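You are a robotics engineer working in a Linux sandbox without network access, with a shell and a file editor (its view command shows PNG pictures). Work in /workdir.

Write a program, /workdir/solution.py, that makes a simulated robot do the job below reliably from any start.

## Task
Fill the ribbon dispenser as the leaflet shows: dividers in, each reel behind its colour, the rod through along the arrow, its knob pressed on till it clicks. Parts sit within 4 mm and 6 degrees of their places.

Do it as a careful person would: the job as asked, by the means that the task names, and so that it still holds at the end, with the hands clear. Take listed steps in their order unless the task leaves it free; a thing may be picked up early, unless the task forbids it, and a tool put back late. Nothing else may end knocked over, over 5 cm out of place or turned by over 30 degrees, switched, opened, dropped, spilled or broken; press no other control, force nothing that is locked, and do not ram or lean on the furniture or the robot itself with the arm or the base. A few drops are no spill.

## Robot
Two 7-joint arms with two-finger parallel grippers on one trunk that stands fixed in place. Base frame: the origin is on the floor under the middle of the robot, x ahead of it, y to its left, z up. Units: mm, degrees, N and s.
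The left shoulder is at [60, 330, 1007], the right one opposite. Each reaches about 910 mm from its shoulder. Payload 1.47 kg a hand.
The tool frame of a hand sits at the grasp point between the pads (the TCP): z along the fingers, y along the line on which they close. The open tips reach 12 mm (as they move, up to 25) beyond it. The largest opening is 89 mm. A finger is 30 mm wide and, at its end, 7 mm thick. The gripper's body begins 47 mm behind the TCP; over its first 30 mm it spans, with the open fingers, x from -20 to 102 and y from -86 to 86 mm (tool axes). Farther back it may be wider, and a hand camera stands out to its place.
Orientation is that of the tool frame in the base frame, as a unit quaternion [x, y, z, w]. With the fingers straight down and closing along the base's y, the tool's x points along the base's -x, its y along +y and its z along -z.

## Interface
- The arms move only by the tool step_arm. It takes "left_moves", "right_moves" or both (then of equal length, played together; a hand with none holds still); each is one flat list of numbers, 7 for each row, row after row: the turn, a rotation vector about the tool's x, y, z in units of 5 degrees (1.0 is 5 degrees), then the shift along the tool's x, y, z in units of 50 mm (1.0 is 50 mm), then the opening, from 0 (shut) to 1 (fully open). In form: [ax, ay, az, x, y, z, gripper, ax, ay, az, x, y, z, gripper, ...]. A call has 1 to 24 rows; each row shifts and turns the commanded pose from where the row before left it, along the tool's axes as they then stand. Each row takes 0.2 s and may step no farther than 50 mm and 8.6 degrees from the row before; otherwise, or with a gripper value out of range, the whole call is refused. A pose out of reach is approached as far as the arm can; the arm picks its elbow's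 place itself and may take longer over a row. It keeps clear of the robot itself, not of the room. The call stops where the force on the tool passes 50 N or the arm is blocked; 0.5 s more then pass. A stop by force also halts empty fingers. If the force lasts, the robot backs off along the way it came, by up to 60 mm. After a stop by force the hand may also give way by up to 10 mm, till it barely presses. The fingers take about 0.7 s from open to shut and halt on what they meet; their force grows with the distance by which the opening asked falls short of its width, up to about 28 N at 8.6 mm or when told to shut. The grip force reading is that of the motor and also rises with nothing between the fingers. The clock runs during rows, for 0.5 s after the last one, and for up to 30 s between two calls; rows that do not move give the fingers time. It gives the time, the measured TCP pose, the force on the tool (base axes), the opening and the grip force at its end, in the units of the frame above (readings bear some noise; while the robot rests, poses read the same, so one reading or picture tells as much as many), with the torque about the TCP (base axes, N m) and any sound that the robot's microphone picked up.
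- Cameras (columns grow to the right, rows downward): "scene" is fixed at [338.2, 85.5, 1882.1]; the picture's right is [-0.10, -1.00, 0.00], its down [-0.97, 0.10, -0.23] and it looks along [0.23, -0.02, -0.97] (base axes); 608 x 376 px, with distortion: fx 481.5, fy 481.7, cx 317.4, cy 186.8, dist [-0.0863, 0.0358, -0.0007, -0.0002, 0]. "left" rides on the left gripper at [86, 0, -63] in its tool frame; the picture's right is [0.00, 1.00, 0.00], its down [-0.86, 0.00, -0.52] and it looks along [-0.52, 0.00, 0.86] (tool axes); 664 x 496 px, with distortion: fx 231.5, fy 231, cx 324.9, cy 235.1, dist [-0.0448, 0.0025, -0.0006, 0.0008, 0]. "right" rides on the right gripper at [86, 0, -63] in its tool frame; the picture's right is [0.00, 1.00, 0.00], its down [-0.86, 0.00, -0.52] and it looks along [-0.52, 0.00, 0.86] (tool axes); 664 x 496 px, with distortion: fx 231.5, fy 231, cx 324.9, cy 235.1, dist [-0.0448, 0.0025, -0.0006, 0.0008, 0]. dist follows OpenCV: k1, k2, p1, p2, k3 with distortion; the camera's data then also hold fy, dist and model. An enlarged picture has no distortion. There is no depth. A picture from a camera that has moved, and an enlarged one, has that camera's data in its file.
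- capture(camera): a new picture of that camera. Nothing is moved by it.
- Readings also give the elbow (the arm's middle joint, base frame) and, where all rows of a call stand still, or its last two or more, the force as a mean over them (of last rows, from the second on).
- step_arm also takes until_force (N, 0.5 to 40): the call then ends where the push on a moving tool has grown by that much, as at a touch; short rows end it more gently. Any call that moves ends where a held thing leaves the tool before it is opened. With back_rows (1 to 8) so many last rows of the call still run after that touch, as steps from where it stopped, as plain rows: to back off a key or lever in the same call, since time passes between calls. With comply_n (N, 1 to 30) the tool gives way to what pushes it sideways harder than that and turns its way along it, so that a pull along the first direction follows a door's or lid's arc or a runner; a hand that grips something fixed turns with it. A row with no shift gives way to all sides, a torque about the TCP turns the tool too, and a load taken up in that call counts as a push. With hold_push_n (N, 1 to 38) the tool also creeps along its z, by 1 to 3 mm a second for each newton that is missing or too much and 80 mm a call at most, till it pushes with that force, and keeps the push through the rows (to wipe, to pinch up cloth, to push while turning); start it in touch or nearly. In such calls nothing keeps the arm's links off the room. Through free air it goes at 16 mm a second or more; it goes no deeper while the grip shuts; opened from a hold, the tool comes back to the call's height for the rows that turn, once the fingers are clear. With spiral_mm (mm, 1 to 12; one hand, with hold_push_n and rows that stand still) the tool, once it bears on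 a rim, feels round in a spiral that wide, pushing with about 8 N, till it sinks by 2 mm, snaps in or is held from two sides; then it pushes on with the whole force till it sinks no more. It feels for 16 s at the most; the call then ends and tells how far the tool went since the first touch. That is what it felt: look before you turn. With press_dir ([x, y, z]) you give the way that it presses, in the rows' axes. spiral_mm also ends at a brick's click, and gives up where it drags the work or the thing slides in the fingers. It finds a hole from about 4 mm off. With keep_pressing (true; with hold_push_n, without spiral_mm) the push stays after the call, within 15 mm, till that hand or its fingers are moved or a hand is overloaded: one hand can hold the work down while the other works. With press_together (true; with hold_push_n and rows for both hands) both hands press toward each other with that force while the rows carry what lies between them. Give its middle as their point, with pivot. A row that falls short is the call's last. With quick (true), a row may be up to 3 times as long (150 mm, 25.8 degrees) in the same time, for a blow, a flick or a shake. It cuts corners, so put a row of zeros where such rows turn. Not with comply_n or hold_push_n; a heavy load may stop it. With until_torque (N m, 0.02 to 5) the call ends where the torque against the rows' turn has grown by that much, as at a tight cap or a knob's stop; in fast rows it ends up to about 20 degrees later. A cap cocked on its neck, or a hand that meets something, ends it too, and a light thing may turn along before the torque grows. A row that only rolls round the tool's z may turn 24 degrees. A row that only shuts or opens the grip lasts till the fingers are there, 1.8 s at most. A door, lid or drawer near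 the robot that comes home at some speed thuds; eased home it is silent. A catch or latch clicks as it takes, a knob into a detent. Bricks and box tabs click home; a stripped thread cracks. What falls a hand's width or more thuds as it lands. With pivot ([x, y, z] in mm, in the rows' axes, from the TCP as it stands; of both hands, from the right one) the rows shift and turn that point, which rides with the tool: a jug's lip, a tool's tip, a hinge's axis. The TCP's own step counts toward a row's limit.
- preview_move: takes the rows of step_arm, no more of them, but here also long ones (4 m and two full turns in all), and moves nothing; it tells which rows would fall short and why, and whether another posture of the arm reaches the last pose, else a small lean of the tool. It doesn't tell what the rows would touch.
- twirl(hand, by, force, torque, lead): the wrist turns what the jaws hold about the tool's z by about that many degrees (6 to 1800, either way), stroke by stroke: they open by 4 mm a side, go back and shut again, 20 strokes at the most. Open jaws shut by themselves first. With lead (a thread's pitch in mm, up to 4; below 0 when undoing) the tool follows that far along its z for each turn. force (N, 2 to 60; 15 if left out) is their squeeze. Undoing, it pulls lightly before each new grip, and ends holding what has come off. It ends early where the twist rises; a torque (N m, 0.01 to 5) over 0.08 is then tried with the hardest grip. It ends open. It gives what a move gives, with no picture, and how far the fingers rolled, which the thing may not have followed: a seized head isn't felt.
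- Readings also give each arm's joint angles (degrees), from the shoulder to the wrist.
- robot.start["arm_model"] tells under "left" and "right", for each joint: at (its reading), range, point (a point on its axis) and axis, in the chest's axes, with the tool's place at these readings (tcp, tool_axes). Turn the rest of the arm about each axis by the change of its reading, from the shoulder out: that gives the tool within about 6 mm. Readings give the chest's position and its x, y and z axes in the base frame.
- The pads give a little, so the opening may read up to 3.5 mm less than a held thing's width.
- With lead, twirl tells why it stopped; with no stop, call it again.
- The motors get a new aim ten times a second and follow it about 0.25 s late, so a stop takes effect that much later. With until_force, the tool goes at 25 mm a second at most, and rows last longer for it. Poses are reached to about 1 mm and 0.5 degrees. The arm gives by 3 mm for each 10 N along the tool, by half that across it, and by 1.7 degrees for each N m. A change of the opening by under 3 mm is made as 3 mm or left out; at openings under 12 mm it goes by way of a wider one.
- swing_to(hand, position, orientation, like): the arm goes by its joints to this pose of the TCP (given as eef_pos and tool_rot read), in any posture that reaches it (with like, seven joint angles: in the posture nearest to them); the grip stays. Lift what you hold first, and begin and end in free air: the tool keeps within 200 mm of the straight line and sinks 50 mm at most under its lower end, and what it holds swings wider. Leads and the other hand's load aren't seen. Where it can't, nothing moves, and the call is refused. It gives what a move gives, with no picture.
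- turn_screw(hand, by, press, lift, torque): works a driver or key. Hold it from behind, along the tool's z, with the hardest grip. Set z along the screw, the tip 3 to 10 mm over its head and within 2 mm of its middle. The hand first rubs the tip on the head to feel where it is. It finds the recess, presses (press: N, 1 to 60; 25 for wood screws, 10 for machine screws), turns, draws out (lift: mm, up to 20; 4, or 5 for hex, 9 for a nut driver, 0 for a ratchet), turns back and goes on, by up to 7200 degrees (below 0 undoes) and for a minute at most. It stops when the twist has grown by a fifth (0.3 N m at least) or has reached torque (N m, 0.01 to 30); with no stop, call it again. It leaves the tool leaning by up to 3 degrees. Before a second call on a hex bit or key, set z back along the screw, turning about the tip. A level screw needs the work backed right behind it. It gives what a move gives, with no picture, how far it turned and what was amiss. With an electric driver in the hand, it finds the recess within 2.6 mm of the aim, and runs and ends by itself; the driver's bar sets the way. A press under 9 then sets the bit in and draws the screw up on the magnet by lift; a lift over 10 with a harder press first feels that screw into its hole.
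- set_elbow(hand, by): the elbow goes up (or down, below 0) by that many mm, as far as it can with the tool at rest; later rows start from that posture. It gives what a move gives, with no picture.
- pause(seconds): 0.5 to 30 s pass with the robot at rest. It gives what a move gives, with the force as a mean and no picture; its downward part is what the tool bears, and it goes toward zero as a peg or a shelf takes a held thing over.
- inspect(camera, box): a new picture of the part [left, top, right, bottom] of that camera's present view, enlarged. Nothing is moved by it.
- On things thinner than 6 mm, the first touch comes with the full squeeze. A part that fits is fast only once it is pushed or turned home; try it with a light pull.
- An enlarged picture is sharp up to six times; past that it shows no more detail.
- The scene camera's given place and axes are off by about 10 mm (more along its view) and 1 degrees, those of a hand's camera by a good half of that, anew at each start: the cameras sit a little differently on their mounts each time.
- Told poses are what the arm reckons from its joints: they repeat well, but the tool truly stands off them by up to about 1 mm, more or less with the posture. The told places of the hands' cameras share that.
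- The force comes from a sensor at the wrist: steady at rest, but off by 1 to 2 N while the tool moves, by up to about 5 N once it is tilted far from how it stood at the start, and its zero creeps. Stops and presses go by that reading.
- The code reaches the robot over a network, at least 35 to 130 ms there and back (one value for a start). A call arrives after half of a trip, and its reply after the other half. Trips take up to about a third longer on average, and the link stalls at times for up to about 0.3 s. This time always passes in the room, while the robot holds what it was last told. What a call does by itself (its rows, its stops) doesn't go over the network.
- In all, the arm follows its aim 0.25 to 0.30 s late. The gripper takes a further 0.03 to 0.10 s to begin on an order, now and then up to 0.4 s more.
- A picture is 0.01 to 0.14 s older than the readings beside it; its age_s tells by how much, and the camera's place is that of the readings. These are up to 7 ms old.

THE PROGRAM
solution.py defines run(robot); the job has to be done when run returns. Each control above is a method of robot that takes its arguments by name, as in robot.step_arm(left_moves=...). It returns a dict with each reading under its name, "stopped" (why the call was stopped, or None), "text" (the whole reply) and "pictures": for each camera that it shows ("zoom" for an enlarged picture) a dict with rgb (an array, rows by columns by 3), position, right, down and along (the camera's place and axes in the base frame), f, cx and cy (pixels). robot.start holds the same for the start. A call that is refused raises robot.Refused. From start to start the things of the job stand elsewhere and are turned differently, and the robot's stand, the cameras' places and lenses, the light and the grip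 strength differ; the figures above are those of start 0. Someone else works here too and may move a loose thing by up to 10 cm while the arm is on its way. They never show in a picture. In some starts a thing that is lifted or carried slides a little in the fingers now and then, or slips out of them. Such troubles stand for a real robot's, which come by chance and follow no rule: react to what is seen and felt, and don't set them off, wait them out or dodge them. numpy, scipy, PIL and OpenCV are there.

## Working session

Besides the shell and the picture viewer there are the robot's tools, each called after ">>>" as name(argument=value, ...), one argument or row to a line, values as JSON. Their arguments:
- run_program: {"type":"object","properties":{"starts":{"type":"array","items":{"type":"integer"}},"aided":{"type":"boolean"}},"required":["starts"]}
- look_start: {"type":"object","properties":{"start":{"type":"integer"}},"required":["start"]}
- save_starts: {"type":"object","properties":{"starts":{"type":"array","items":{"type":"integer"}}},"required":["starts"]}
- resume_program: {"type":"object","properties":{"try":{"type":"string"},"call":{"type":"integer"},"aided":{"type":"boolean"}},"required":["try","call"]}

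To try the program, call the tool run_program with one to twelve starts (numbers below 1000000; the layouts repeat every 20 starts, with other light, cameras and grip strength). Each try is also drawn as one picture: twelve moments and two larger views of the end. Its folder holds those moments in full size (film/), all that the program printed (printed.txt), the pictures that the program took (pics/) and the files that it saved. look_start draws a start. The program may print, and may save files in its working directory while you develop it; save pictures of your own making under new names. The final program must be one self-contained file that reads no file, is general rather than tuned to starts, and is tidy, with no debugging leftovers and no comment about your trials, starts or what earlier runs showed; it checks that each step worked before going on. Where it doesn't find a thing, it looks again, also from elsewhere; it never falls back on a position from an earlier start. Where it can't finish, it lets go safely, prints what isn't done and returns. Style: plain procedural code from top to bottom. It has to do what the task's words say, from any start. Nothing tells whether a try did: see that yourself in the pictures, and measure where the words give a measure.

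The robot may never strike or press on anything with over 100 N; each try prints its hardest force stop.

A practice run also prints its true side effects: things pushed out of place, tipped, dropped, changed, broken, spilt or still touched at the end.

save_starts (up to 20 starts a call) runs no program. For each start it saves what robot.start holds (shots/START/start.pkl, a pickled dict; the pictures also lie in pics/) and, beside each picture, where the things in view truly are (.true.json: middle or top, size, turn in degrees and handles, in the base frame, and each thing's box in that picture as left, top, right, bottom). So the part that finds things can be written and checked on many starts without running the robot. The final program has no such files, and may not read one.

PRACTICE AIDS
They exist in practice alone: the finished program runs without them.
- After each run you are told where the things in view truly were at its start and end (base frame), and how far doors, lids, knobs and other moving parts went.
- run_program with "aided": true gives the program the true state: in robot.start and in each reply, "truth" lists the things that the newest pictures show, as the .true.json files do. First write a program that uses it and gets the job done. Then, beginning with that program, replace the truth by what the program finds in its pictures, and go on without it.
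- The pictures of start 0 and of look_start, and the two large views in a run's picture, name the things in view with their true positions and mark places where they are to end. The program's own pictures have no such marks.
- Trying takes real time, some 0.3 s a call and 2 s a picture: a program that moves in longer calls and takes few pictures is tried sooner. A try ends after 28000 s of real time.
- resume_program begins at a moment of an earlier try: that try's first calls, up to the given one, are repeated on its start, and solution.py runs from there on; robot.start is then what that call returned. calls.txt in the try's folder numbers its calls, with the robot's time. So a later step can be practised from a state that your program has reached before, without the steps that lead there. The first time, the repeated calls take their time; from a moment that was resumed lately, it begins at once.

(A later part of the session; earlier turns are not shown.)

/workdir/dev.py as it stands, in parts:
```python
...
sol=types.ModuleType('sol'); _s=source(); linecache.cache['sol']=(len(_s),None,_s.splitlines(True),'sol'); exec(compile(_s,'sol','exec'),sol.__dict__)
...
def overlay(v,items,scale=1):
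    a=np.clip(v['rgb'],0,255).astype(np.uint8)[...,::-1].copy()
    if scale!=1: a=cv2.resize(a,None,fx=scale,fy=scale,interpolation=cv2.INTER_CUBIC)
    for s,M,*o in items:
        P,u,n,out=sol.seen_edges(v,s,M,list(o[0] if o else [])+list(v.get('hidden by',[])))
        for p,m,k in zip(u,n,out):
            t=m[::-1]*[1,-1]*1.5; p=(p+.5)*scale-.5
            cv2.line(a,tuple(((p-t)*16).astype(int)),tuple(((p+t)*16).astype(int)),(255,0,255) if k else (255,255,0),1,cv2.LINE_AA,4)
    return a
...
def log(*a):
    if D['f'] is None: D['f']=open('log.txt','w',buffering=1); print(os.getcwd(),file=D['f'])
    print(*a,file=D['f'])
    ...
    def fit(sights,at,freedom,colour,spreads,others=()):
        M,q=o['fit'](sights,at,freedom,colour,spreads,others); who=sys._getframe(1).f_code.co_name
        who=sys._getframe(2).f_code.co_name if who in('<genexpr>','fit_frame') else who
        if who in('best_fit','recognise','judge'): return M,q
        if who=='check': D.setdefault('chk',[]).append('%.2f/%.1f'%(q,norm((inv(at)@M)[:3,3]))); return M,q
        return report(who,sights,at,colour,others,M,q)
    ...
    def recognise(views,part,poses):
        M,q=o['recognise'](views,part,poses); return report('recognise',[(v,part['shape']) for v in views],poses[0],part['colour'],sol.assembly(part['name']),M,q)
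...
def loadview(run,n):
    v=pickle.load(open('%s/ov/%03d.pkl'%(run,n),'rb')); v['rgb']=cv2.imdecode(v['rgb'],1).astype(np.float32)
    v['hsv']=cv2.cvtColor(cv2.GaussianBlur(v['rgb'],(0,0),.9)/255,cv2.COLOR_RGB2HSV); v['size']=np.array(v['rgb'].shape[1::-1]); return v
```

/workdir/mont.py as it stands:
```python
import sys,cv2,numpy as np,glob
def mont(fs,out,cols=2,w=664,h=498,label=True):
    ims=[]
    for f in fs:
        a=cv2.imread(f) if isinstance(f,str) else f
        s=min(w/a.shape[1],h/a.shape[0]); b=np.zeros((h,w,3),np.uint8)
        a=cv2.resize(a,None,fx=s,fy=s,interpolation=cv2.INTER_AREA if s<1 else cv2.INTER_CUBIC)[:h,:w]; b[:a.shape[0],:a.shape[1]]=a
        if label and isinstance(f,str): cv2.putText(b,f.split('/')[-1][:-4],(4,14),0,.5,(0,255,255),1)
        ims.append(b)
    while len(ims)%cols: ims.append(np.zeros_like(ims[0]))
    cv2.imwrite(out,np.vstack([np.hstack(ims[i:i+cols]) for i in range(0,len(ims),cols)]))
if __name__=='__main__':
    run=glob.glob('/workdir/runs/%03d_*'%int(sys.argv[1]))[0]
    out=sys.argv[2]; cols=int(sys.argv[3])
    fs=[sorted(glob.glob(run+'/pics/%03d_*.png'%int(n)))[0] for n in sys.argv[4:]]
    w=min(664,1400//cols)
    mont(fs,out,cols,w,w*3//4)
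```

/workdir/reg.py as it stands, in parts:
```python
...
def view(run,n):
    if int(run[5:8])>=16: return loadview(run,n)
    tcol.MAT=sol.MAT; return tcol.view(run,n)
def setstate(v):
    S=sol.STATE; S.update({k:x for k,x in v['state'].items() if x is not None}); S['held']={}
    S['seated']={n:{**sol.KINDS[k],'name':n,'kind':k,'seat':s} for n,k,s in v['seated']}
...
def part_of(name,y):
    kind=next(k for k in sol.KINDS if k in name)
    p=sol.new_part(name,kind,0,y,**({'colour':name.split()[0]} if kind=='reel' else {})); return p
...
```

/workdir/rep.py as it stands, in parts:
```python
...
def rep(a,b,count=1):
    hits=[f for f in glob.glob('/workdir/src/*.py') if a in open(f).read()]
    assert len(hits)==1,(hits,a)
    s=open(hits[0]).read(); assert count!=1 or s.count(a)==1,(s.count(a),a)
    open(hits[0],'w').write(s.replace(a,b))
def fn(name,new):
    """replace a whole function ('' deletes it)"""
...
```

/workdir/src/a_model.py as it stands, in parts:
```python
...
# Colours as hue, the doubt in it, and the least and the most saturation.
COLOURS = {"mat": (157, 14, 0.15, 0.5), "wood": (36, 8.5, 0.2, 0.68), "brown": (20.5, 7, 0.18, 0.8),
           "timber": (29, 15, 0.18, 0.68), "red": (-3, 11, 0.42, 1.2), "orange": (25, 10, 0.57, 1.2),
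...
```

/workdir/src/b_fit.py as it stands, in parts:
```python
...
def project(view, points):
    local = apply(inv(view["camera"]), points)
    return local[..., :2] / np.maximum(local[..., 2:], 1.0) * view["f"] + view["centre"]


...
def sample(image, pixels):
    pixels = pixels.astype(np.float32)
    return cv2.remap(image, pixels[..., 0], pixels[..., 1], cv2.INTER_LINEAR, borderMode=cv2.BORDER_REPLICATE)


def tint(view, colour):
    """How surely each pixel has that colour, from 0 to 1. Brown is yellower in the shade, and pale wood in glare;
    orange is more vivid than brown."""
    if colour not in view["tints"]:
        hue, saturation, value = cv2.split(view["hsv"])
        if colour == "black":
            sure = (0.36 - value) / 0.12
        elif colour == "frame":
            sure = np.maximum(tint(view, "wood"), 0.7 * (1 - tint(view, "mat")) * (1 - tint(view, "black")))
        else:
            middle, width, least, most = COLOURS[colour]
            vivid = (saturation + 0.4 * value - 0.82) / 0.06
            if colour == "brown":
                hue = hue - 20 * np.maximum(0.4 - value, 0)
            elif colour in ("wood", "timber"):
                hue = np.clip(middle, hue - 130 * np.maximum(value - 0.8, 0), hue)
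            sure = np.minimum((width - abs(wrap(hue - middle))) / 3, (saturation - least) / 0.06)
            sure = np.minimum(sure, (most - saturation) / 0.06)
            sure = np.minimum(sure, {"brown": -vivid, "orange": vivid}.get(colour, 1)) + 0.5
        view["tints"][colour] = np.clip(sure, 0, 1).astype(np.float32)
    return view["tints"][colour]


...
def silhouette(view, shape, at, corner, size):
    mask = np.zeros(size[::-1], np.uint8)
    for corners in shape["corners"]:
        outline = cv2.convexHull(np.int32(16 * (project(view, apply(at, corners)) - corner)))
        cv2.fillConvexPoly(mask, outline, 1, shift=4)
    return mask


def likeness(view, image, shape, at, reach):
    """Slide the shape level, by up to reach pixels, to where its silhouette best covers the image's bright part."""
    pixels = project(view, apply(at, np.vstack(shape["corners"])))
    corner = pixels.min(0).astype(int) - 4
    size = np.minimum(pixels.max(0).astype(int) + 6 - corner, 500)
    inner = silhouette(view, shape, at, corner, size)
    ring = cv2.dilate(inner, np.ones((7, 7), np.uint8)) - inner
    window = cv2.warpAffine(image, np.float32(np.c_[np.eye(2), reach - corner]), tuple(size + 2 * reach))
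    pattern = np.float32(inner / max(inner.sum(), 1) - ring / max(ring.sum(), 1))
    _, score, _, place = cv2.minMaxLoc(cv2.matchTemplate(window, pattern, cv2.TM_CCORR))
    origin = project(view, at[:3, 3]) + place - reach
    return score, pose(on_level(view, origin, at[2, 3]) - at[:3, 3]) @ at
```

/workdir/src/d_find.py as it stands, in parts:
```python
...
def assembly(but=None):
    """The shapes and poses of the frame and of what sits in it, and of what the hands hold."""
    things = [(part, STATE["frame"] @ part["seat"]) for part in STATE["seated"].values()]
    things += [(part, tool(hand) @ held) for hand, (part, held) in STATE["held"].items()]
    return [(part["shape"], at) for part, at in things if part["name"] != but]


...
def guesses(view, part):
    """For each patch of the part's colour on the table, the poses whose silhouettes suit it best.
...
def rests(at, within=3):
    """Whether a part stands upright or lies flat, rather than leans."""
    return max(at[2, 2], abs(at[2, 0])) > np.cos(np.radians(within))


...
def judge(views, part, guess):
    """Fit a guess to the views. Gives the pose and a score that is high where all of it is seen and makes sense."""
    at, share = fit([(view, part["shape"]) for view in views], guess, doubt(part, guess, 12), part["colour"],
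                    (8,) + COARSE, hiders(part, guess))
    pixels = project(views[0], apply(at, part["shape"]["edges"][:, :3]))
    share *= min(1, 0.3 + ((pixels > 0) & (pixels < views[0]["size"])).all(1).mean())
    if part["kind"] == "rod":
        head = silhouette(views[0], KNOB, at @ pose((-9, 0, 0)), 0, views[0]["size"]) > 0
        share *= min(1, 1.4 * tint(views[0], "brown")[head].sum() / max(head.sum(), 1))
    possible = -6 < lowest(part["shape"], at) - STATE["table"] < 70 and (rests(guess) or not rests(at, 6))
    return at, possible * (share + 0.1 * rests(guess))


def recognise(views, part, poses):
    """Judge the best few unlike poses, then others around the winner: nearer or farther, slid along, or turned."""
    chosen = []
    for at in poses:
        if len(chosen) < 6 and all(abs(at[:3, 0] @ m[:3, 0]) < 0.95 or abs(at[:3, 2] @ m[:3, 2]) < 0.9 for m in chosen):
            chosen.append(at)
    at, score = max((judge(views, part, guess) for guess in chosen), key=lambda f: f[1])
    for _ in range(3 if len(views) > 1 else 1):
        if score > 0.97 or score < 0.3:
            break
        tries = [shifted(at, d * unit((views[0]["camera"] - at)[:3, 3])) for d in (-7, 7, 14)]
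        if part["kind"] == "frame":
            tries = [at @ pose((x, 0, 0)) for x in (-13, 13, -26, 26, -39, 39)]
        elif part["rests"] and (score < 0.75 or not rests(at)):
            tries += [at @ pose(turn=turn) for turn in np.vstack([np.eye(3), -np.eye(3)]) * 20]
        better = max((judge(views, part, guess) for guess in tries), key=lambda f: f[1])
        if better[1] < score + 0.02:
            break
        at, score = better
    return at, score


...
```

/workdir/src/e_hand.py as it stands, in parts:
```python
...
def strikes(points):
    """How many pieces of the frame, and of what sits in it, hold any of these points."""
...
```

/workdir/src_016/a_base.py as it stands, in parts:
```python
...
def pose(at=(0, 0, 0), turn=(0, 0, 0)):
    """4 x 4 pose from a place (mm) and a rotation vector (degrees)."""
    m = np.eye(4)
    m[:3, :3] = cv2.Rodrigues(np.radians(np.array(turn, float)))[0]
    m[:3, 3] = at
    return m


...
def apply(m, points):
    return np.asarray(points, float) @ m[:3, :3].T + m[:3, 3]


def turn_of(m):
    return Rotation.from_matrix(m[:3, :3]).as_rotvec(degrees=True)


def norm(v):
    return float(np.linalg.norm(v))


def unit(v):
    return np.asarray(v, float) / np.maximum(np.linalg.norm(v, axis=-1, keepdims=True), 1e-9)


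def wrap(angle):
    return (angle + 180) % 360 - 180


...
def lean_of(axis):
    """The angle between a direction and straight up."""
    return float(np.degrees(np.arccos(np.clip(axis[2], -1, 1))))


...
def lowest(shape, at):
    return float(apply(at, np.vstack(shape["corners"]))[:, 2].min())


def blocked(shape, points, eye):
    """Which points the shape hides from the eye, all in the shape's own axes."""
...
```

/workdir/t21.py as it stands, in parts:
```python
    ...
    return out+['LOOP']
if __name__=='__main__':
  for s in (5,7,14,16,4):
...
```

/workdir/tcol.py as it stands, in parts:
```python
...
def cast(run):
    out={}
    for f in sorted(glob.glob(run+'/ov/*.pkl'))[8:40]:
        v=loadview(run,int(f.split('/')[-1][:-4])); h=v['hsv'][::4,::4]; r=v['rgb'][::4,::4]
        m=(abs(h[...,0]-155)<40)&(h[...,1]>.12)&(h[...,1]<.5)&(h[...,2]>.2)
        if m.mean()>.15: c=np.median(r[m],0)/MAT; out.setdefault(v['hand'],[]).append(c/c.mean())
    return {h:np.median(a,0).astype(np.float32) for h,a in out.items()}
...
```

View /workdir/my/a.jpg

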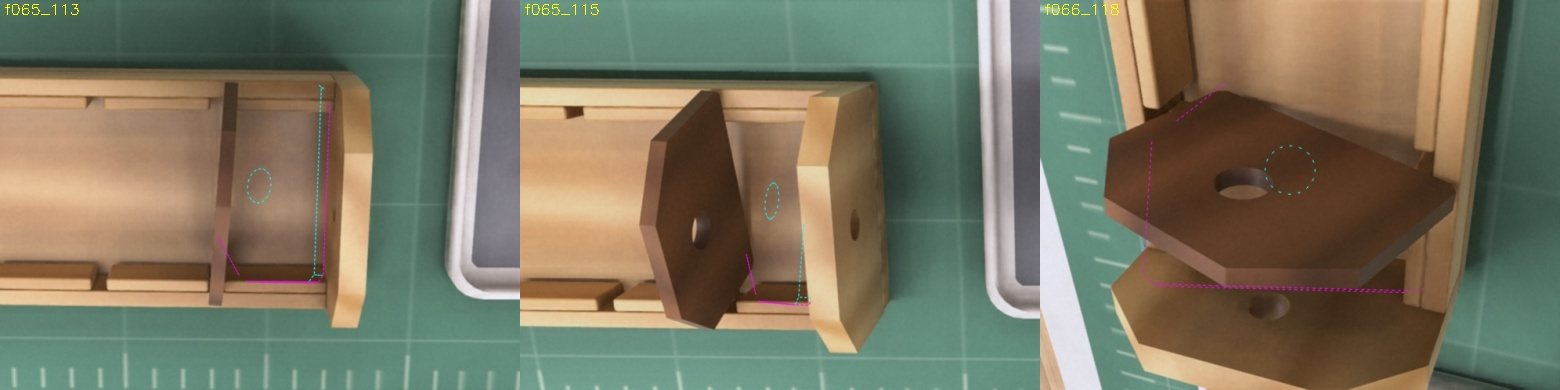

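```bash
cd /workdir && cat > t30.py <<'E'
from dev import *
import sys
out=[]
for a in sys.argv[1:]:
    run,n=a.split(':'); v=loadview('runs/'+run.replace('_','_start'),int(n))
    a=np.clip(v['rgb'],0,255).astype(np.uint8)[...,::-1]
    b=np.dstack([tint(v,'mat'),tint(v,'wood'),tint(v,'brown')])*255
    out.append(cv2.resize(np.hstack([a,b.astype(np.uint8)]),(720,270)))
out+=[out[0]*0]*(len(out)%2)
cv2.imwrite('my/a.jpg',np.vstack([np.hstack(out[i:i+2]) for i in range(0,len(out),2)]))
E
python t30.py 018_3:113 018_3:115 018_1:338 018_14:117 018_12:112 018_1:303
```

```text
(no output)
```

View /workdir/my/a.jpg

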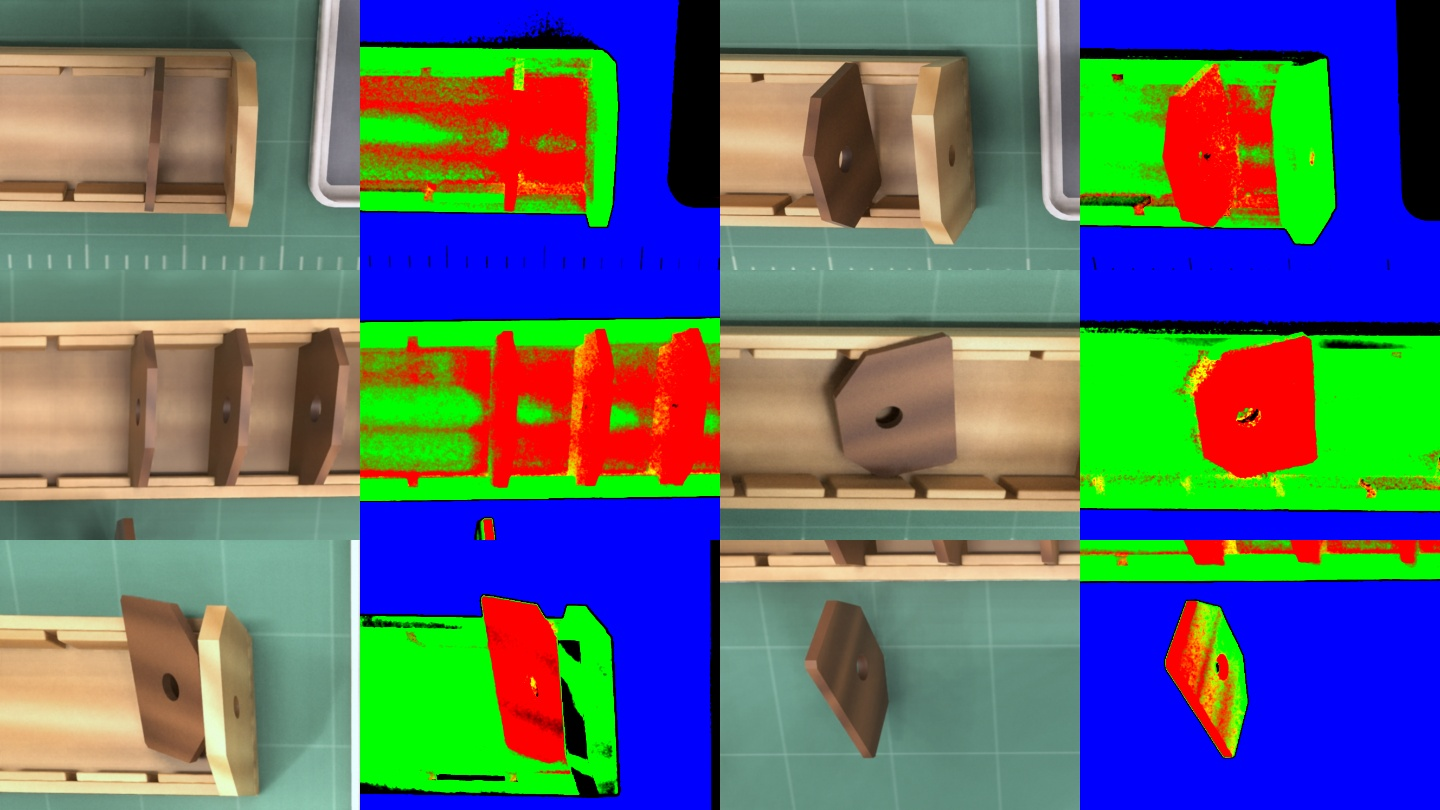

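```bash
cd /workdir && cat > t31.py <<'E'
"""pixel samples of dividers and of the frame, with the mat's brightness in the same picture"""
from reg import *
def one(run):
    rng=np.random.default_rng(0); out=[]; N=40; U=lambda a,b:rng.uniform(a,b,N); K=lambda:rng.choice([-1,1],N); C=lambda a:np.full(N,a)
    fs=sorted(glob.glob(run+'/ov/*.pkl'))[8:]
    for f in rng.choice(fs,min(len(fs),45),replace=False):
        v=view(run,int(f.split('/')[-1][:-4]))
        m=tint(v,'mat')>.5
        if m.mean()<.02: continue
        lev=np.percentile(v['hsv'][...,2][m],[50,80])
        things=[p for p in map(tpose,v['truth']) if p]; eye=v['camera'][:3,3]
        if any('divider' in t['name'] and t['tilt']>=4 for t in v['truth']): continue
        for i,(s,M,k) in enumerate(things):
            if k not in('frame','divider','knob'): continue
            zoom=v['f']/norm(M[:3,3]-eye)
            if zoom<2 and k!='frame': continue
            M=fit([(v,s)],M,(1,1,1,.1,.1,1),{'divider':'brown','knob':'brown'}.get(k,k),(1.3,.8,.5,.3))[0]
            e=apply(inv(M),eye); d=unit(e); a=np.arctan2(e[2],e[1])+U(-.9,.9); G={}
            if k=='frame': G={'f floor':np.c_[U(-108,108),U(-25,25),C(-25.9)],'f rail':np.c_[U(-108,108),K()*U(33,36),C(-10.4)],'f rib':np.c_[rng.choice(BAYS,N)+U(-14,14),K()*27.4,U(-24,-13)],'f end':np.c_[K()*111.9,K()*U(9,25),U(-8,8)]}
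            elif k=='divider':
                G={'d top':np.c_[U(-.6,.6),U(-13,13),C(20.1)],'d shoulder':np.c_[U(-.6,.6),C(23*np.sign(e[1])),C(13.1)]}
                if abs(d[0])>.25: G['d face']=np.c_[np.sign(e[0])*C(2.1),K()*U(9,22),U(-6,8)]
            else: G={'knob':np.c_[U(-6,6),11.1*np.cos(a),11.1*np.sin(a)]}
            for g,P in G.items():
                W=apply(M,P); u=project(v,W); ok=((u>5)&(u<v['size']-5)).all(1)
                for j,(s2,M2) in enumerate([(a,b) for a,b,_ in things]+v['hidden by']):
                    if j==i: M2=M
                    ok[ok]=~blocked(s2,apply(inv(M2),W[ok]),apply(inv(M2),eye))
                if ok.sum()>3:
                    h=sample(v['hsv'],u[ok][None])[0]; t=sample(tint(v,'brown'),u[ok][None])[0]
                    out+=[(g,wrap(x[0]),x[1],x[2],*lev,y,run,v['hand'],v['n']) for x,y in zip(h[:6],t)]
    return out
if __name__=='__main__':
    R=[r for o in Pool(2).map(one,sorted(glob.glob('runs/01[678]_*'))) for r in o]
    pickle.dump(R,open('my/px.pkl','wb'))
    for g in sorted({r[0] for r in R}):
        a=np.array([r[1:7] for r in R if r[0]==g]); P=lambda x:str(np.percentile(x,[2,10,50,90,98])).replace('0.','.')
        print(g,len(a),'h',np.percentile(a[:,0],[2,10,50,90,98]).round(),'s',P(a[:,1]),'v',P(a[:,2]),'v/m',P(a[:,2]/a[:,4]),'brown %.2f'%a[:,5].mean())
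    for run in sorted({r[7] for r in R})[:6]:
        print(run,[np.percentile([r[5] for r in R if r[7]==run and r[8]==h],[5,50,95]) for h in HANDS if any(r[7]==run and r[8]==h for r in R)])
E
time python t31.py
```

```text
d face 1282 h [-137.   19.   25.   30.  132.] s [.26 .43 .58 .66 .77] v [.17 .21 .29 .45 .71] v/m [.25 .32 .44 .67 1.  ] brown 0.79
d shoulder 2394 h [17. 20. 22. 24. 26.] s [.31 .41 .47 .52 .59] v [.27 .34 .44 .61 .72] v/m [.43 .53 .68 .95 1.2 ] brown 0.96
d top 2252 h [15. 17. 21. 23. 25.] s [.23 .28 .38 .48 .56] v [.04 .1  .53 .71 .79] v/m [.06 .14 .84 1.12 1.33] brown 0.95
f end 2406 h [-98.  27.  29.  32.  36.] s [.26 .37 .57 .64 .68] v [.25 .33 .51 .72 .81] v/m [.41 .54 .8  1.11 1.29] brown 0.17
f floor 2656 h [22. 25. 30. 33. 41.] s [.28 .32 .42 .5  .59] v [.21 .38 .7  .9  .95] v/m [.35 .61 1.12 1.37 1.46] brown 0.29
f rail 3275 h [27. 29. 34. 49. 68.] s [.17 .24 .36 .44 .49] v [.4  .62 .83 .93 .97] v/m [.63 1.   1.3  1.48 1.63] brown 0.03
f rib 2733 h [ 7. 26. 29. 32. 41.] s [.35 .43 .54 .65 .7 ] v [.21 .3  .48 .68 .8 ] v/m [.34 .48 .76 1.07 1.21] brown 0.30
knob 222 h [19. 20. 22. 24. 26.] s [.32 .37 .46 .52 .57] v [.22 .31 .49 .66 .74] v/m [.36 .51 .74 .95 1.  ] brown 1.00
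runs/016_start11 [array([0.49, 0.58, 0.63]), array([0.46, 0.49, 0.6 ])]
runs/016_start13 [array([0.51, 0.64, 0.74]), array([0.6 , 0.73, 0.76])]
runs/016_start15 [array([0.68, 0.76, 0.84]), array([0.62, 0.67, 0.73])]
runs/016_start16 [array([0.61, 0.65, 0.71]), array([0.67, 0.68, 0.8 ])]
runs/016_start17 [array([0.46, 0.61, 0.65]), array([0.58, 0.62, 0.67])]
runs/016_start6 [array([0.6 , 0.64, 0.72]), array([0.49, 0.56, 0.67])]
real	0m29.778s
user	0m54.799s
sys	0m2.413s
```

```bash
cd /workdir && cat > t32.py <<'E'
import pickle,numpy as np
from scipy.optimize import minimize
R=pickle.load(open('my/px.pkl','rb')); g=np.array([r[0] for r in R]); A=np.array([r[1:7] for r in R])
ok=(A[:,0]>5)&(A[:,0]<50)&(A[:,2]>.14)&(A[:,1]>.15); g,A=g[ok],A[ok]
y=np.array([k[0]!='f' for k in g]); w=np.array([{'d face':3,'f floor':3,'f rib':1,'f end':1,'f rail':1}.get(k,.6) for k in g])
h,s,v,m=A[:,0],A[:,1],A[:,2],A[:,4]
for name,X in {'h':[h],'h,v':[h,v],'h,v/m':[h,v/m],'h,s,v':[h,s,v],'h,s,v/m':[h,s,v/m],'h,s,logv':[h,s,np.log(v)],'h,s,v,m':[h,s,v,m]}.items():
    X=np.c_[np.ones(len(h)),np.array(X).T]
    f=lambda b:(w*np.logaddexp(0,-(2*y-1)*(X@b)).clip(0,4)).sum()/w.sum()
    f0=lambda b:(w*np.logaddexp(0,-(2*y-1)*(X@b))).sum()/w.sum()
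    b=minimize(f,minimize(f0,np.zeros(X.shape[1])).x).x; p=X@b>0
    print(name,np.round(b/-b[1],1),'slope %.2f'%-b[1],{k:round(float(p[g==k].mean()),2) for k in sorted(set(g))})
print('now',{k:round(float(A[g==k,5].mean()),2) for k in sorted(set(g))})
E
python t32.py
```

```text
h [25.4 -1. ] slope 0.92 {np.str_('d face'): 0.55, np.str_('d shoulder'): 0.97, np.str_('d top'): 1.0, np.str_('f end'): 0.04, np.str_('f floor'): 0.11, np.str_('f rail'): 0.0, np.str_('f rib'): 0.04, np.str_('knob'): 0.97}
h,v [ 29.9  -1.  -10.9] slope 1.23 {np.str_('d face'): 0.83, np.str_('d shoulder'): 0.92, np.str_('d top'): 0.91, np.str_('f end'): 0.05, np.str_('f floor'): 0.07, np.str_('f rail'): 0.0, np.str_('f rib'): 0.06, np.str_('knob'): 0.9}
h,v/m [29.9 -1.  -7. ] slope 1.33 {np.str_('d face'): 0.85, np.str_('d shoulder'): 0.91, np.str_('d top'): 0.93, np.str_('f end'): 0.04, np.str_('f floor'): 0.07, np.str_('f rail'): 0.0, np.str_('f rib'): 0.06, np.str_('knob'): 0.95}
h,s,v [23.7 -1.   8.6 -6.5] slope 1.52 {np.str_('d face'): 0.82, np.str_('d shoulder'): 0.93, np.str_('d top'): 0.94, np.str_('f end'): 0.05, np.str_('f floor'): 0.04, np.str_('f rail'): 0.0, np.str_('f rib'): 0.1, np.str_('knob'): 0.93}
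h,s,v/m [24.6 -1.   7.6 -4.8] slope 1.62 {np.str_('d face'): 0.84, np.str_('d shoulder'): 0.93, np.str_('d top'): 0.94, np.str_('f end'): 0.05, np.str_('f floor'): 0.04, np.str_('f rail'): 0.0, np.str_('f rib'): 0.09, np.str_('knob'): 0.95}
h,s,logv [18.4 -1.   7.9 -3.2] slope 1.49 {np.str_('d face'): 0.84, np.str_('d shoulder'): 0.93, np.str_('d top'): 0.94, np.str_('f end'): 0.05, np.str_('f floor'): 0.04, np.str_('f rail'): 0.0, np.str_('f rib'): 0.09, np.str_('knob'): 0.93}
h,s,v,m [18.5 -1.   8.3 -7.   8.6] slope 1.69 {np.str_('d face'): 0.83, np.str_('d shoulder'): 0.94, np.str_('d top'): 0.94, np.str_('f end'): 0.05, np.str_('f floor'): 0.04, np.str_('f rail'): 0.0, np.str_('f rib'): 0.09, np.str_('knob'): 0.96}
now {np.str_('d face'): 0.9, np.str_('d shoulder'): 0.97, np.str_('d top'): 0.99, np.str_('f end'): 0.17, np.str_('f floor'): 0.29, np.str_('f rail'): 0.03, np.str_('f rib'): 0.31, np.str_('knob'): 1.0}
```

```bash
cd /workdir && cat > t33.py <<'E'
"""list the views of stray parts in the logs"""
from reg import *
def cases(pattern):
    out=[]
    for run in sorted(glob.glob(pattern)):
        if not os.path.exists(run+'/log.txt'): continue
        L=open(run+'/log.txt').read(); count={}
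        for k,a,b,p in re.findall(r'recognise (DIVIDER|REEL|KNOB) pics \[(\d+), (\d+)\] q\S+ \[(.*?)\|',L):
            a,b=int(a),int(b); v=view(run,b); p=np.array(p.split(),float); key={'DIVIDER':'divider','REEL':'satin','KNOB':'knob'}[k]
            T=[t for t in v['truth'] if key in t['name']]
            if not T: continue
            t=min(T,key=lambda t:norm(t['centre']-p)); c=np.array(t['centre'])
            normal=t['tilt']<4 if k=='DIVIDER' else abs(t['tilt']-90)<4
            if norm((c-p)[:2])<40 and not normal:
                tag=(k,int(t['tilt']/4),*(c//20)); count[tag]=count.get(tag,0)+1
                if count[tag]<=2: out.append((run,a,b,t))
    return out
if __name__=='__main__':
    C=cases('runs/01[5678]_*'); pickle.dump(C,open('my/strays.pkl','wb'))
    for r,a,b,t in C: print(r[5:],a,b,t['name'],t['centre'],t['yaw'],t['tilt'])
E
time python t33.py
```

```text
015_start14 168 170 ribbon divider [587.0, -12.0, 781.0] -90.0 90
015_start14 181 183 ribbon divider [587.0, -12.0, 781.0] -90.0 90
016_start6 579 581 ribbon divider [593.0, 11.0, 783.0] -90.0 8
016_start6 585 587 ribbon divider [593.0, 11.0, 783.0] -90.0 8
016_start6 591 593 ribbon divider [593.0, 50.0, 786.0] -90.0 5
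016_start6 631 633 ribbon divider [594.0, -26.0, 781.0] -90.0 7
016_start6 637 639 ribbon divider [594.0, -26.0, 781.0] -90.0 7
016_start6 643 645 ribbon divider [594.0, -102.0, 776.0] -90.0 7
016_start6 698 700 ribbon divider [594.0, -27.0, 781.0] -90.0 8
016_start6 717 719 ribbon divider [594.0, -27.0, 781.0] -90.0 8
017_start16 167 169 ribbon divider [598.0, -120.0, 762.0] 0.0 91
017_start16 252 254 ribbon divider [596.0, -117.0, 761.0] 0.0 90
017_start16 278 280 ribbon divider [597.0, -90.0, 761.0] -1.0 90
018_start1 133 135 ribbon divider [499.0, -85.0, 781.0] -89.0 20
018_start1 225 227 ribbon divider [505.0, -26.0, 787.0] -90.0 65
018_start1 301 303 ribbon divider [422.0, -20.0, 767.0] -90.0 139
018_start1 323 325 ribbon divider [422.0, -20.0, 767.0] -90.0 139
018_start10 106 108 ribbon divider [580.0, 294.0, 767.0] -91.0 16
018_start10 126 128 ribbon divider [581.0, 297.0, 768.0] -93.0 13
018_start10 152 154 ribbon divider [435.0, 100.0, 742.0] -92.0 90
018_start10 213 215 ribbon divider [450.0, 140.0, 742.0] -85.0 90
018_start10 238 240 ribbon divider [426.0, 29.0, 742.0] -61.0 90
018_start10 263 265 ribbon divider [406.0, 108.0, 742.0] 88.0 90
018_start12 110 112 ribbon divider [501.0, -202.0, 773.0] -67.0 59
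018_start12 133 135 ribbon divider [504.0, -203.0, 773.0] -67.0 59
018_start12 228 230 ribbon divider [504.0, -225.0, 773.0] -65.0 59
018_start12 249 251 ribbon divider [506.0, -225.0, 773.0] -65.0 59
018_start14 115 117 ribbon divider [592.0, 1.0, 761.0] 180.0 95
018_start14 139 141 ribbon divider [744.0, 93.0, 742.0] -42.0 90
018_start14 158 160 ribbon divider [744.0, 93.0, 742.0] -42.0 90
018_start16 236 238 ribbon divider [695.0, 110.0, 754.0] -146.0 83
018_start16 257 259 ribbon divider [700.0, 210.0, 755.0] -175.0 91
018_start16 276 278 ribbon divider [698.0, 210.0, 755.0] -175.0 91
018_start16 296 298 ribbon divider [598.0, 458.0, 742.0] -21.0 90
018_start16 351 353 ribbon divider [737.0, 2.0, 763.0] -87.0 180
018_start16 392 394 ribbon divider [577.0, 441.0, 771.0] 123.0 90
018_start3 113 115 ribbon divider [489.0, -204.0, 781.0] -94.0 18
018_start3 131 133 ribbon divider [489.0, -204.0, 781.0] -94.0 18
real	0m4.883s
user	0m4.623s
sys	0m0.509s
```

```bash
cd /workdir && cp -r src src_019 && cat > t34.py <<'E'
"""recognise on the stray cases"""
from reg import *
C=[c for c in pickle.load(open('my/strays.pkl','rb')) if '016_start6' not in c[0] and (len(sys.argv)<2 or re.search(sys.argv[1],c[0][5:]+':%d'%c[1]))]
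def one(c):
    run,a,b,t=c; v1,v2=view(run,a),view(run,b); setstate(v1); ctr=np.array(t['centre']); t0=time.time()
    n=max(int(f[-7:-4]) for f in glob.glob(run+'/ov/*.pkl') if int(f[-7:-4])<a and pickle.load(open(f,'rb'))['f']<500); v0=view(run,n)
    name='divider x' if 'divider' in t['name'] else 'knob' if 'knob' in t['name'] else t['name'].split()[0]+' reel'
    part=part_of(name,0); part['near']=ctr[:2]; G=sol.guesses(v0,part); off=(0,0,-3) if 'divider' in name else (0,0,0)
    G=[g for g in G if norm(g[0][:2,3]-ctr[:2])<50]
    if not G: return run[5:],a,'no guess'
    A,q1=sol.recognise([v1],part,G[0]); B,q2=sol.recognise([v1,v2],part,[A]+G[0])
    e=norm(apply(B,off)-ctr); tl=lean_of(B[:3,2] if 'divider' in name else B[:3,0]); dt=abs(tl-t['tilt']) if 'divider' in name else min(abs(tl-t['tilt']),abs(180-tl-t['tilt']))
    cv2.imwrite('my/s_%s_%d.jpg'%(run[5:],a),np.hstack([overlay(v,[(part['shape'],B,sol.assembly())]) for v in (v1,v2)]))
    return run[5:],a,'q1 %.2f q2 %.2f e %.1f tilt %d/%d %.0fs'%(q1,q2,e,tl,t['tilt'],time.time()-t0),'BAD' if e>4 or dt>8 else 'LOW' if q1<.45 or q2<.62 else ''
if __name__=='__main__':
    R=Pool(2).map(one,C,1)
    for r in R:
        if r[-1] or len(sys.argv)>1: print(*r)
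    print(len(R),'cases',sum(bool(r[-1]) for r in R),'bad')
E
time python t34.py . | cut -c1-80; nproc
```

```text
015_start14 168 q1 0.88 q2 0.77 e 1.4 tilt 90/90 3s 
015_start14 181 q1 0.92 q2 0.72 e 1.9 tilt 90/90 3s 
017_start16 167 q1 0.87 q2 0.88 e 2.7 tilt 90/91 4s 
017_start16 252 q1 0.81 q2 0.82 e 1.8 tilt 92/90 4s 
017_start16 278 q1 0.80 q2 0.76 e 1.2 tilt 90/90 3s 
018_start1 133 q1 1.06 q2 0.79 e 12.9 tilt 0/20 3s BAD
018_start1 225 q1 0.98 q2 0.66 e 6.5 tilt 0/65 4s BAD
018_start1 301 q1 0.74 q2 0.46 e 9.4 tilt 0/139 6s BAD
018_start1 323 q1 0.70 q2 0.38 e 12.1 tilt 102/139 4s BAD
018_start10 106 q1 0.60 q2 0.72 e 1.8 tilt 11/16 6s 
018_start10 126 q1 0.74 q2 0.74 e 3.6 tilt 8/13 6s 
018_start10 152 q1 0.62 q2 0.63 e 0.9 tilt 90/90 6s 
018_start10 213 q1 1.09 q2 1.09 e 0.2 tilt 90/90 2s 
018_start10 238 q1 1.09 q2 1.10 e 0.8 tilt 90/90 3s 
018_start10 263 q1 1.10 q2 1.05 e 0.9 tilt 89/90 5s 
018_start12 110 q1 0.99 q2 0.95 e 1.3 tilt 59/59 3s 
018_start12 133 q1 0.98 q2 0.93 e 0.8 tilt 59/59 3s 
018_start12 228 q1 1.00 q2 0.96 e 1.0 tilt 58/59 3s 
018_start12 249 q1 1.03 q2 0.76 e 1.2 tilt 58/59 3s 
018_start14 115 q1 0.80 q2 0.79 e 1.7 tilt 94/95 3s 
018_start14 139 q1 1.10 q2 1.01 e 0.1 tilt 90/90 3s 
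018_start14 158 q1 1.10 q2 1.04 e 2.5 tilt 91/90 4s 
018_start16 236 q1 1.07 q2 0.76 e 1.8 tilt 89/83 5s 
018_start16 257 q1 0.97 q2 0.80 e 0.7 tilt 87/91 3s 
018_start16 276 q1 1.05 q2 0.82 e 1.3 tilt 86/91 3s 
018_start16 296 q1 1.10 q2 1.07 e 1.3 tilt 90/90 3s 
018_start16 351 q1 1.00 q2 0.87 e 0.9 tilt 179/180 3s 
018_start16 392 q1 1.00 q2 1.00 e 1.7 tilt 90/90 2s 
018_start3 113 q1 0.81 q2 0.74 e 26.8 tilt 135/18 5s BAD
018_start3 131 q1 0.86 q2 0.74 e 27.8 tilt 121/18 5s BAD
30 cases 6 bad
2
real	0m57.410s
user	1m53.417s
sys	0m0.292s
```

```bash
cd /workdir && cat rep.py && python - <<'E'
from rep import *
rep('''def likeness(view''','''def rummage(views, shape, colour, around, others):
    """Search at random about a place for poses whose silhouettes cover much of the colour and little else.
    Many groups of poses improve side by side. Gives the best of each, best first."""
    chance = np.random.default_rng(0)
    hull = ConvexHull(np.vstack(shape["corners"]))
    faces = hull.points[hull.simplices]
    areas = np.linalg.norm(np.cross(faces[:, 1] - faces[:, 0], faces[:, 2] - faces[:, 0]), axis=1)
    drawn = np.searchsorted(np.cumsum(areas), (np.arange(240) + 0.5) / 240 * areas.sum())
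    points, normals = np.einsum("pk,pkj->pj", chance.dirichlet((1, 1, 1), 240), faces[drawn]), hull.equations[drawn, :3]
    images = [2 * tint(view, colour) - 1 for view in views]
    for (view, image), (other, at) in product(zip(views, images), others):
        image[silhouette(view, other, at, 0, view["size"]) > 0] *= other is FRAME
    groups, each = 48, 40
    turns, places = np.tile(np.eye(3), (groups, 1, 1)), np.tile(around, (groups, 1))
    for size in (12, 6, 5, 4, 3, 3, 2, 2, 1.5, 1.5, 1, 1):
        steps = chance.normal(0, size, (groups * each, 6)) * (np.arange(groups * each) % each > 0)[:, None]
        turns = Rotation.from_rotvec(steps[:, 3:] * (0.05 if size < 12 else 1)).as_matrix() @ turns.repeat(each, 0)
        places = places.repeat(each, 0) + steps[:, :3]
        world = points @ turns.transpose(0, 2, 1) + places[:, None]
        scores = -np.clip(STATE["table"] - 1 - world[..., 2], 0, 3).sum(1)
        for view, image in zip(views, images):
            facing = np.einsum("nj,njk->nk", unit(view["camera"][:3, 3] - places), turns) @ normals.T
            scores += (np.maximum(facing, 0) * sample(image, project(view, world))).sum(1)
        best = scores.reshape(groups, each).argmax(1) + np.arange(groups) * each
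        turns, places, scores = turns[best], places[best], scores[best]
    return [pose(places[k], turn_of(turns[k])) for k in np.argsort(-scores)]


def likeness(view''')
rep('''            if colour == "brown":
                hue = hue - 20 * np.maximum(0.4 - value, 0)
            elif''','''            if colour == "brown":
                hue = hue - 8 * saturation + 9 * value
            elif''')
rep('"brown": (20.5, 7, 0.18, 0.8)','"brown": (19.5, 6.5, 0.18, 0.8)')
fn('recognise','''def recognise(views, part, poses):
    """Judge the best few unlike poses. If none is plainly right, try others: slid along, or in any attitude."""
    at, score = max((judge(views, part, guess) for guess in unlike(poses)), key=lambda f: f[1])
    tries = []
    if part["kind"] == "frame" and score < 0.97:
        tries = [at @ pose((x, 0, 0)) for x in (-13, 13, -26, 26, -39, 39)]
    elif part["rests"] and score < 0.97:
        tries = unlike(rummage(views, part["shape"], part["colour"], at[:3, 3], assembly(part["name"])))
    return max([(at, score)] + [judge(views, part, guess) for guess in tries], key=lambda f: f[1])


def unlike(poses):
    """The first few poses that are turned differently."""
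    chosen = []
    for at in poses:
        if len(chosen) < 6 and all(abs(at[:3, 0] @ m[:3, 0]) < 0.95 or abs(at[:3, 2] @ m[:3, 2]) < 0.9 for m in chosen):
            chosen.append(at)
    return chosen
''')
rep('''    possible = -6 < lowest(part["shape"], at) - STATE["table"] < 70 and (rests(guess) or not rests(at, 6))
''','''    possible = -6 < lowest(part["shape"], at) - STATE["table"] < 70 and (rests(guess) or not rests(at, 6))
    possible &= part["kind"] == "frame" or not strikes(apply(at, 0.85 * part["shape"]["edges"][:, :3]))
''')
E
time python t34.py . | cut -c1-80
```

```text
import glob,re
def rep(a,b,count=1):
    hits=[f for f in glob.glob('/workdir/src/*.py') if a in open(f).read()]
    assert len(hits)==1,(hits,a)
    s=open(hits[0]).read(); assert count!=1 or s.count(a)==1,(s.count(a),a)
    open(hits[0],'w').write(s.replace(a,b))
def fn(name,new):
    """replace a whole function ('' deletes it)"""
    for f in glob.glob('/workdir/src/*.py'):
        s=open(f).read(); m=re.search(r'^def %s\(.*?(?=^\S|\Z)'%name,s,re.S|re.M)
        if m:
            tail=re.search(r'\n*\Z',m.group(0)).group(0)
            open(f,'w').write(s[:m.start()]+(new.strip('\n')+tail if new else '')+s[m.end():]); return
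    raise KeyError(name)
015_start14 168 no guess
015_start14 181 no guess
017_start16 167 q1 0.96 q2 0.85 e 2.6 tilt 90/91 3s 
017_start16 252 q1 0.75 q2 0.77 e 1.8 tilt 92/90 5s 
017_start16 278 q1 0.83 q2 0.79 e 2.3 tilt 91/90 4s 
018_start1 133 no guess
018_start1 225 no guess
018_start1 301 no guess
018_start1 323 q1 0.48 q2 0.24 e 15.6 tilt 102/139 3s BAD
018_start10 106 q1 0.75 q2 0.56 e 4.8 tilt 22/16 5s BAD
018_start10 126 q1 0.63 q2 0.48 e 2.5 tilt 23/13 5s BAD
018_start10 152 q1 0.62 q2 0.63 e 0.9 tilt 90/90 5s 
018_start10 213 q1 1.09 q2 0.91 e 2.4 tilt 89/90 4s 
018_start10 238 q1 1.09 q2 1.10 e 0.8 tilt 89/90 2s 
018_start10 263 q1 1.10 q2 1.05 e 1.0 tilt 89/90 3s 
018_start12 110 q1 0.99 q2 0.91 e 1.3 tilt 59/59 3s 
018_start12 133 q1 0.98 q2 0.94 e 0.8 tilt 59/59 4s 
018_start12 228 q1 0.98 q2 0.97 e 1.0 tilt 58/59 2s 
018_start12 249 q1 0.99 q2 0.82 e 1.1 tilt 58/59 3s 
018_start14 115 q1 0.38 q2 0.00 e 13.5 tilt 64/95 4s BAD
018_start14 139 q1 1.10 q2 1.10 e 0.9 tilt 89/90 4s 
018_start14 158 no guess
018_start16 236 q1 1.07 q2 0.74 e 1.2 tilt 89/83 3s 
018_start16 257 q1 1.00 q2 0.77 e 2.5 tilt 92/91 4s 
018_start16 276 q1 1.04 q2 0.81 e 1.7 tilt 92/91 4s 
018_start16 296 q1 1.10 q2 1.05 e 1.4 tilt 90/90 3s 
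018_start16 351 no guess
018_start16 392 q1 0.73 q2 1.00 e 1.7 tilt 90/90 2s 
018_start3 113 q1 0.77 q2 0.71 e 1.2 tilt 18/18 4s 
018_start3 131 q1 0.78 q2 0.66 e 1.2 tilt 18/18 4s 
30 cases 11 bad
real	0m48.012s
user	1m33.618s
sys	0m0.795s
```

```bash
cd /workdir && python t30.py 018_14:158 018_14:115 018_16:351 018_1:133 018_1:225 015_14:168 018_10:106 018_1:301
```

```text
(no output)
```

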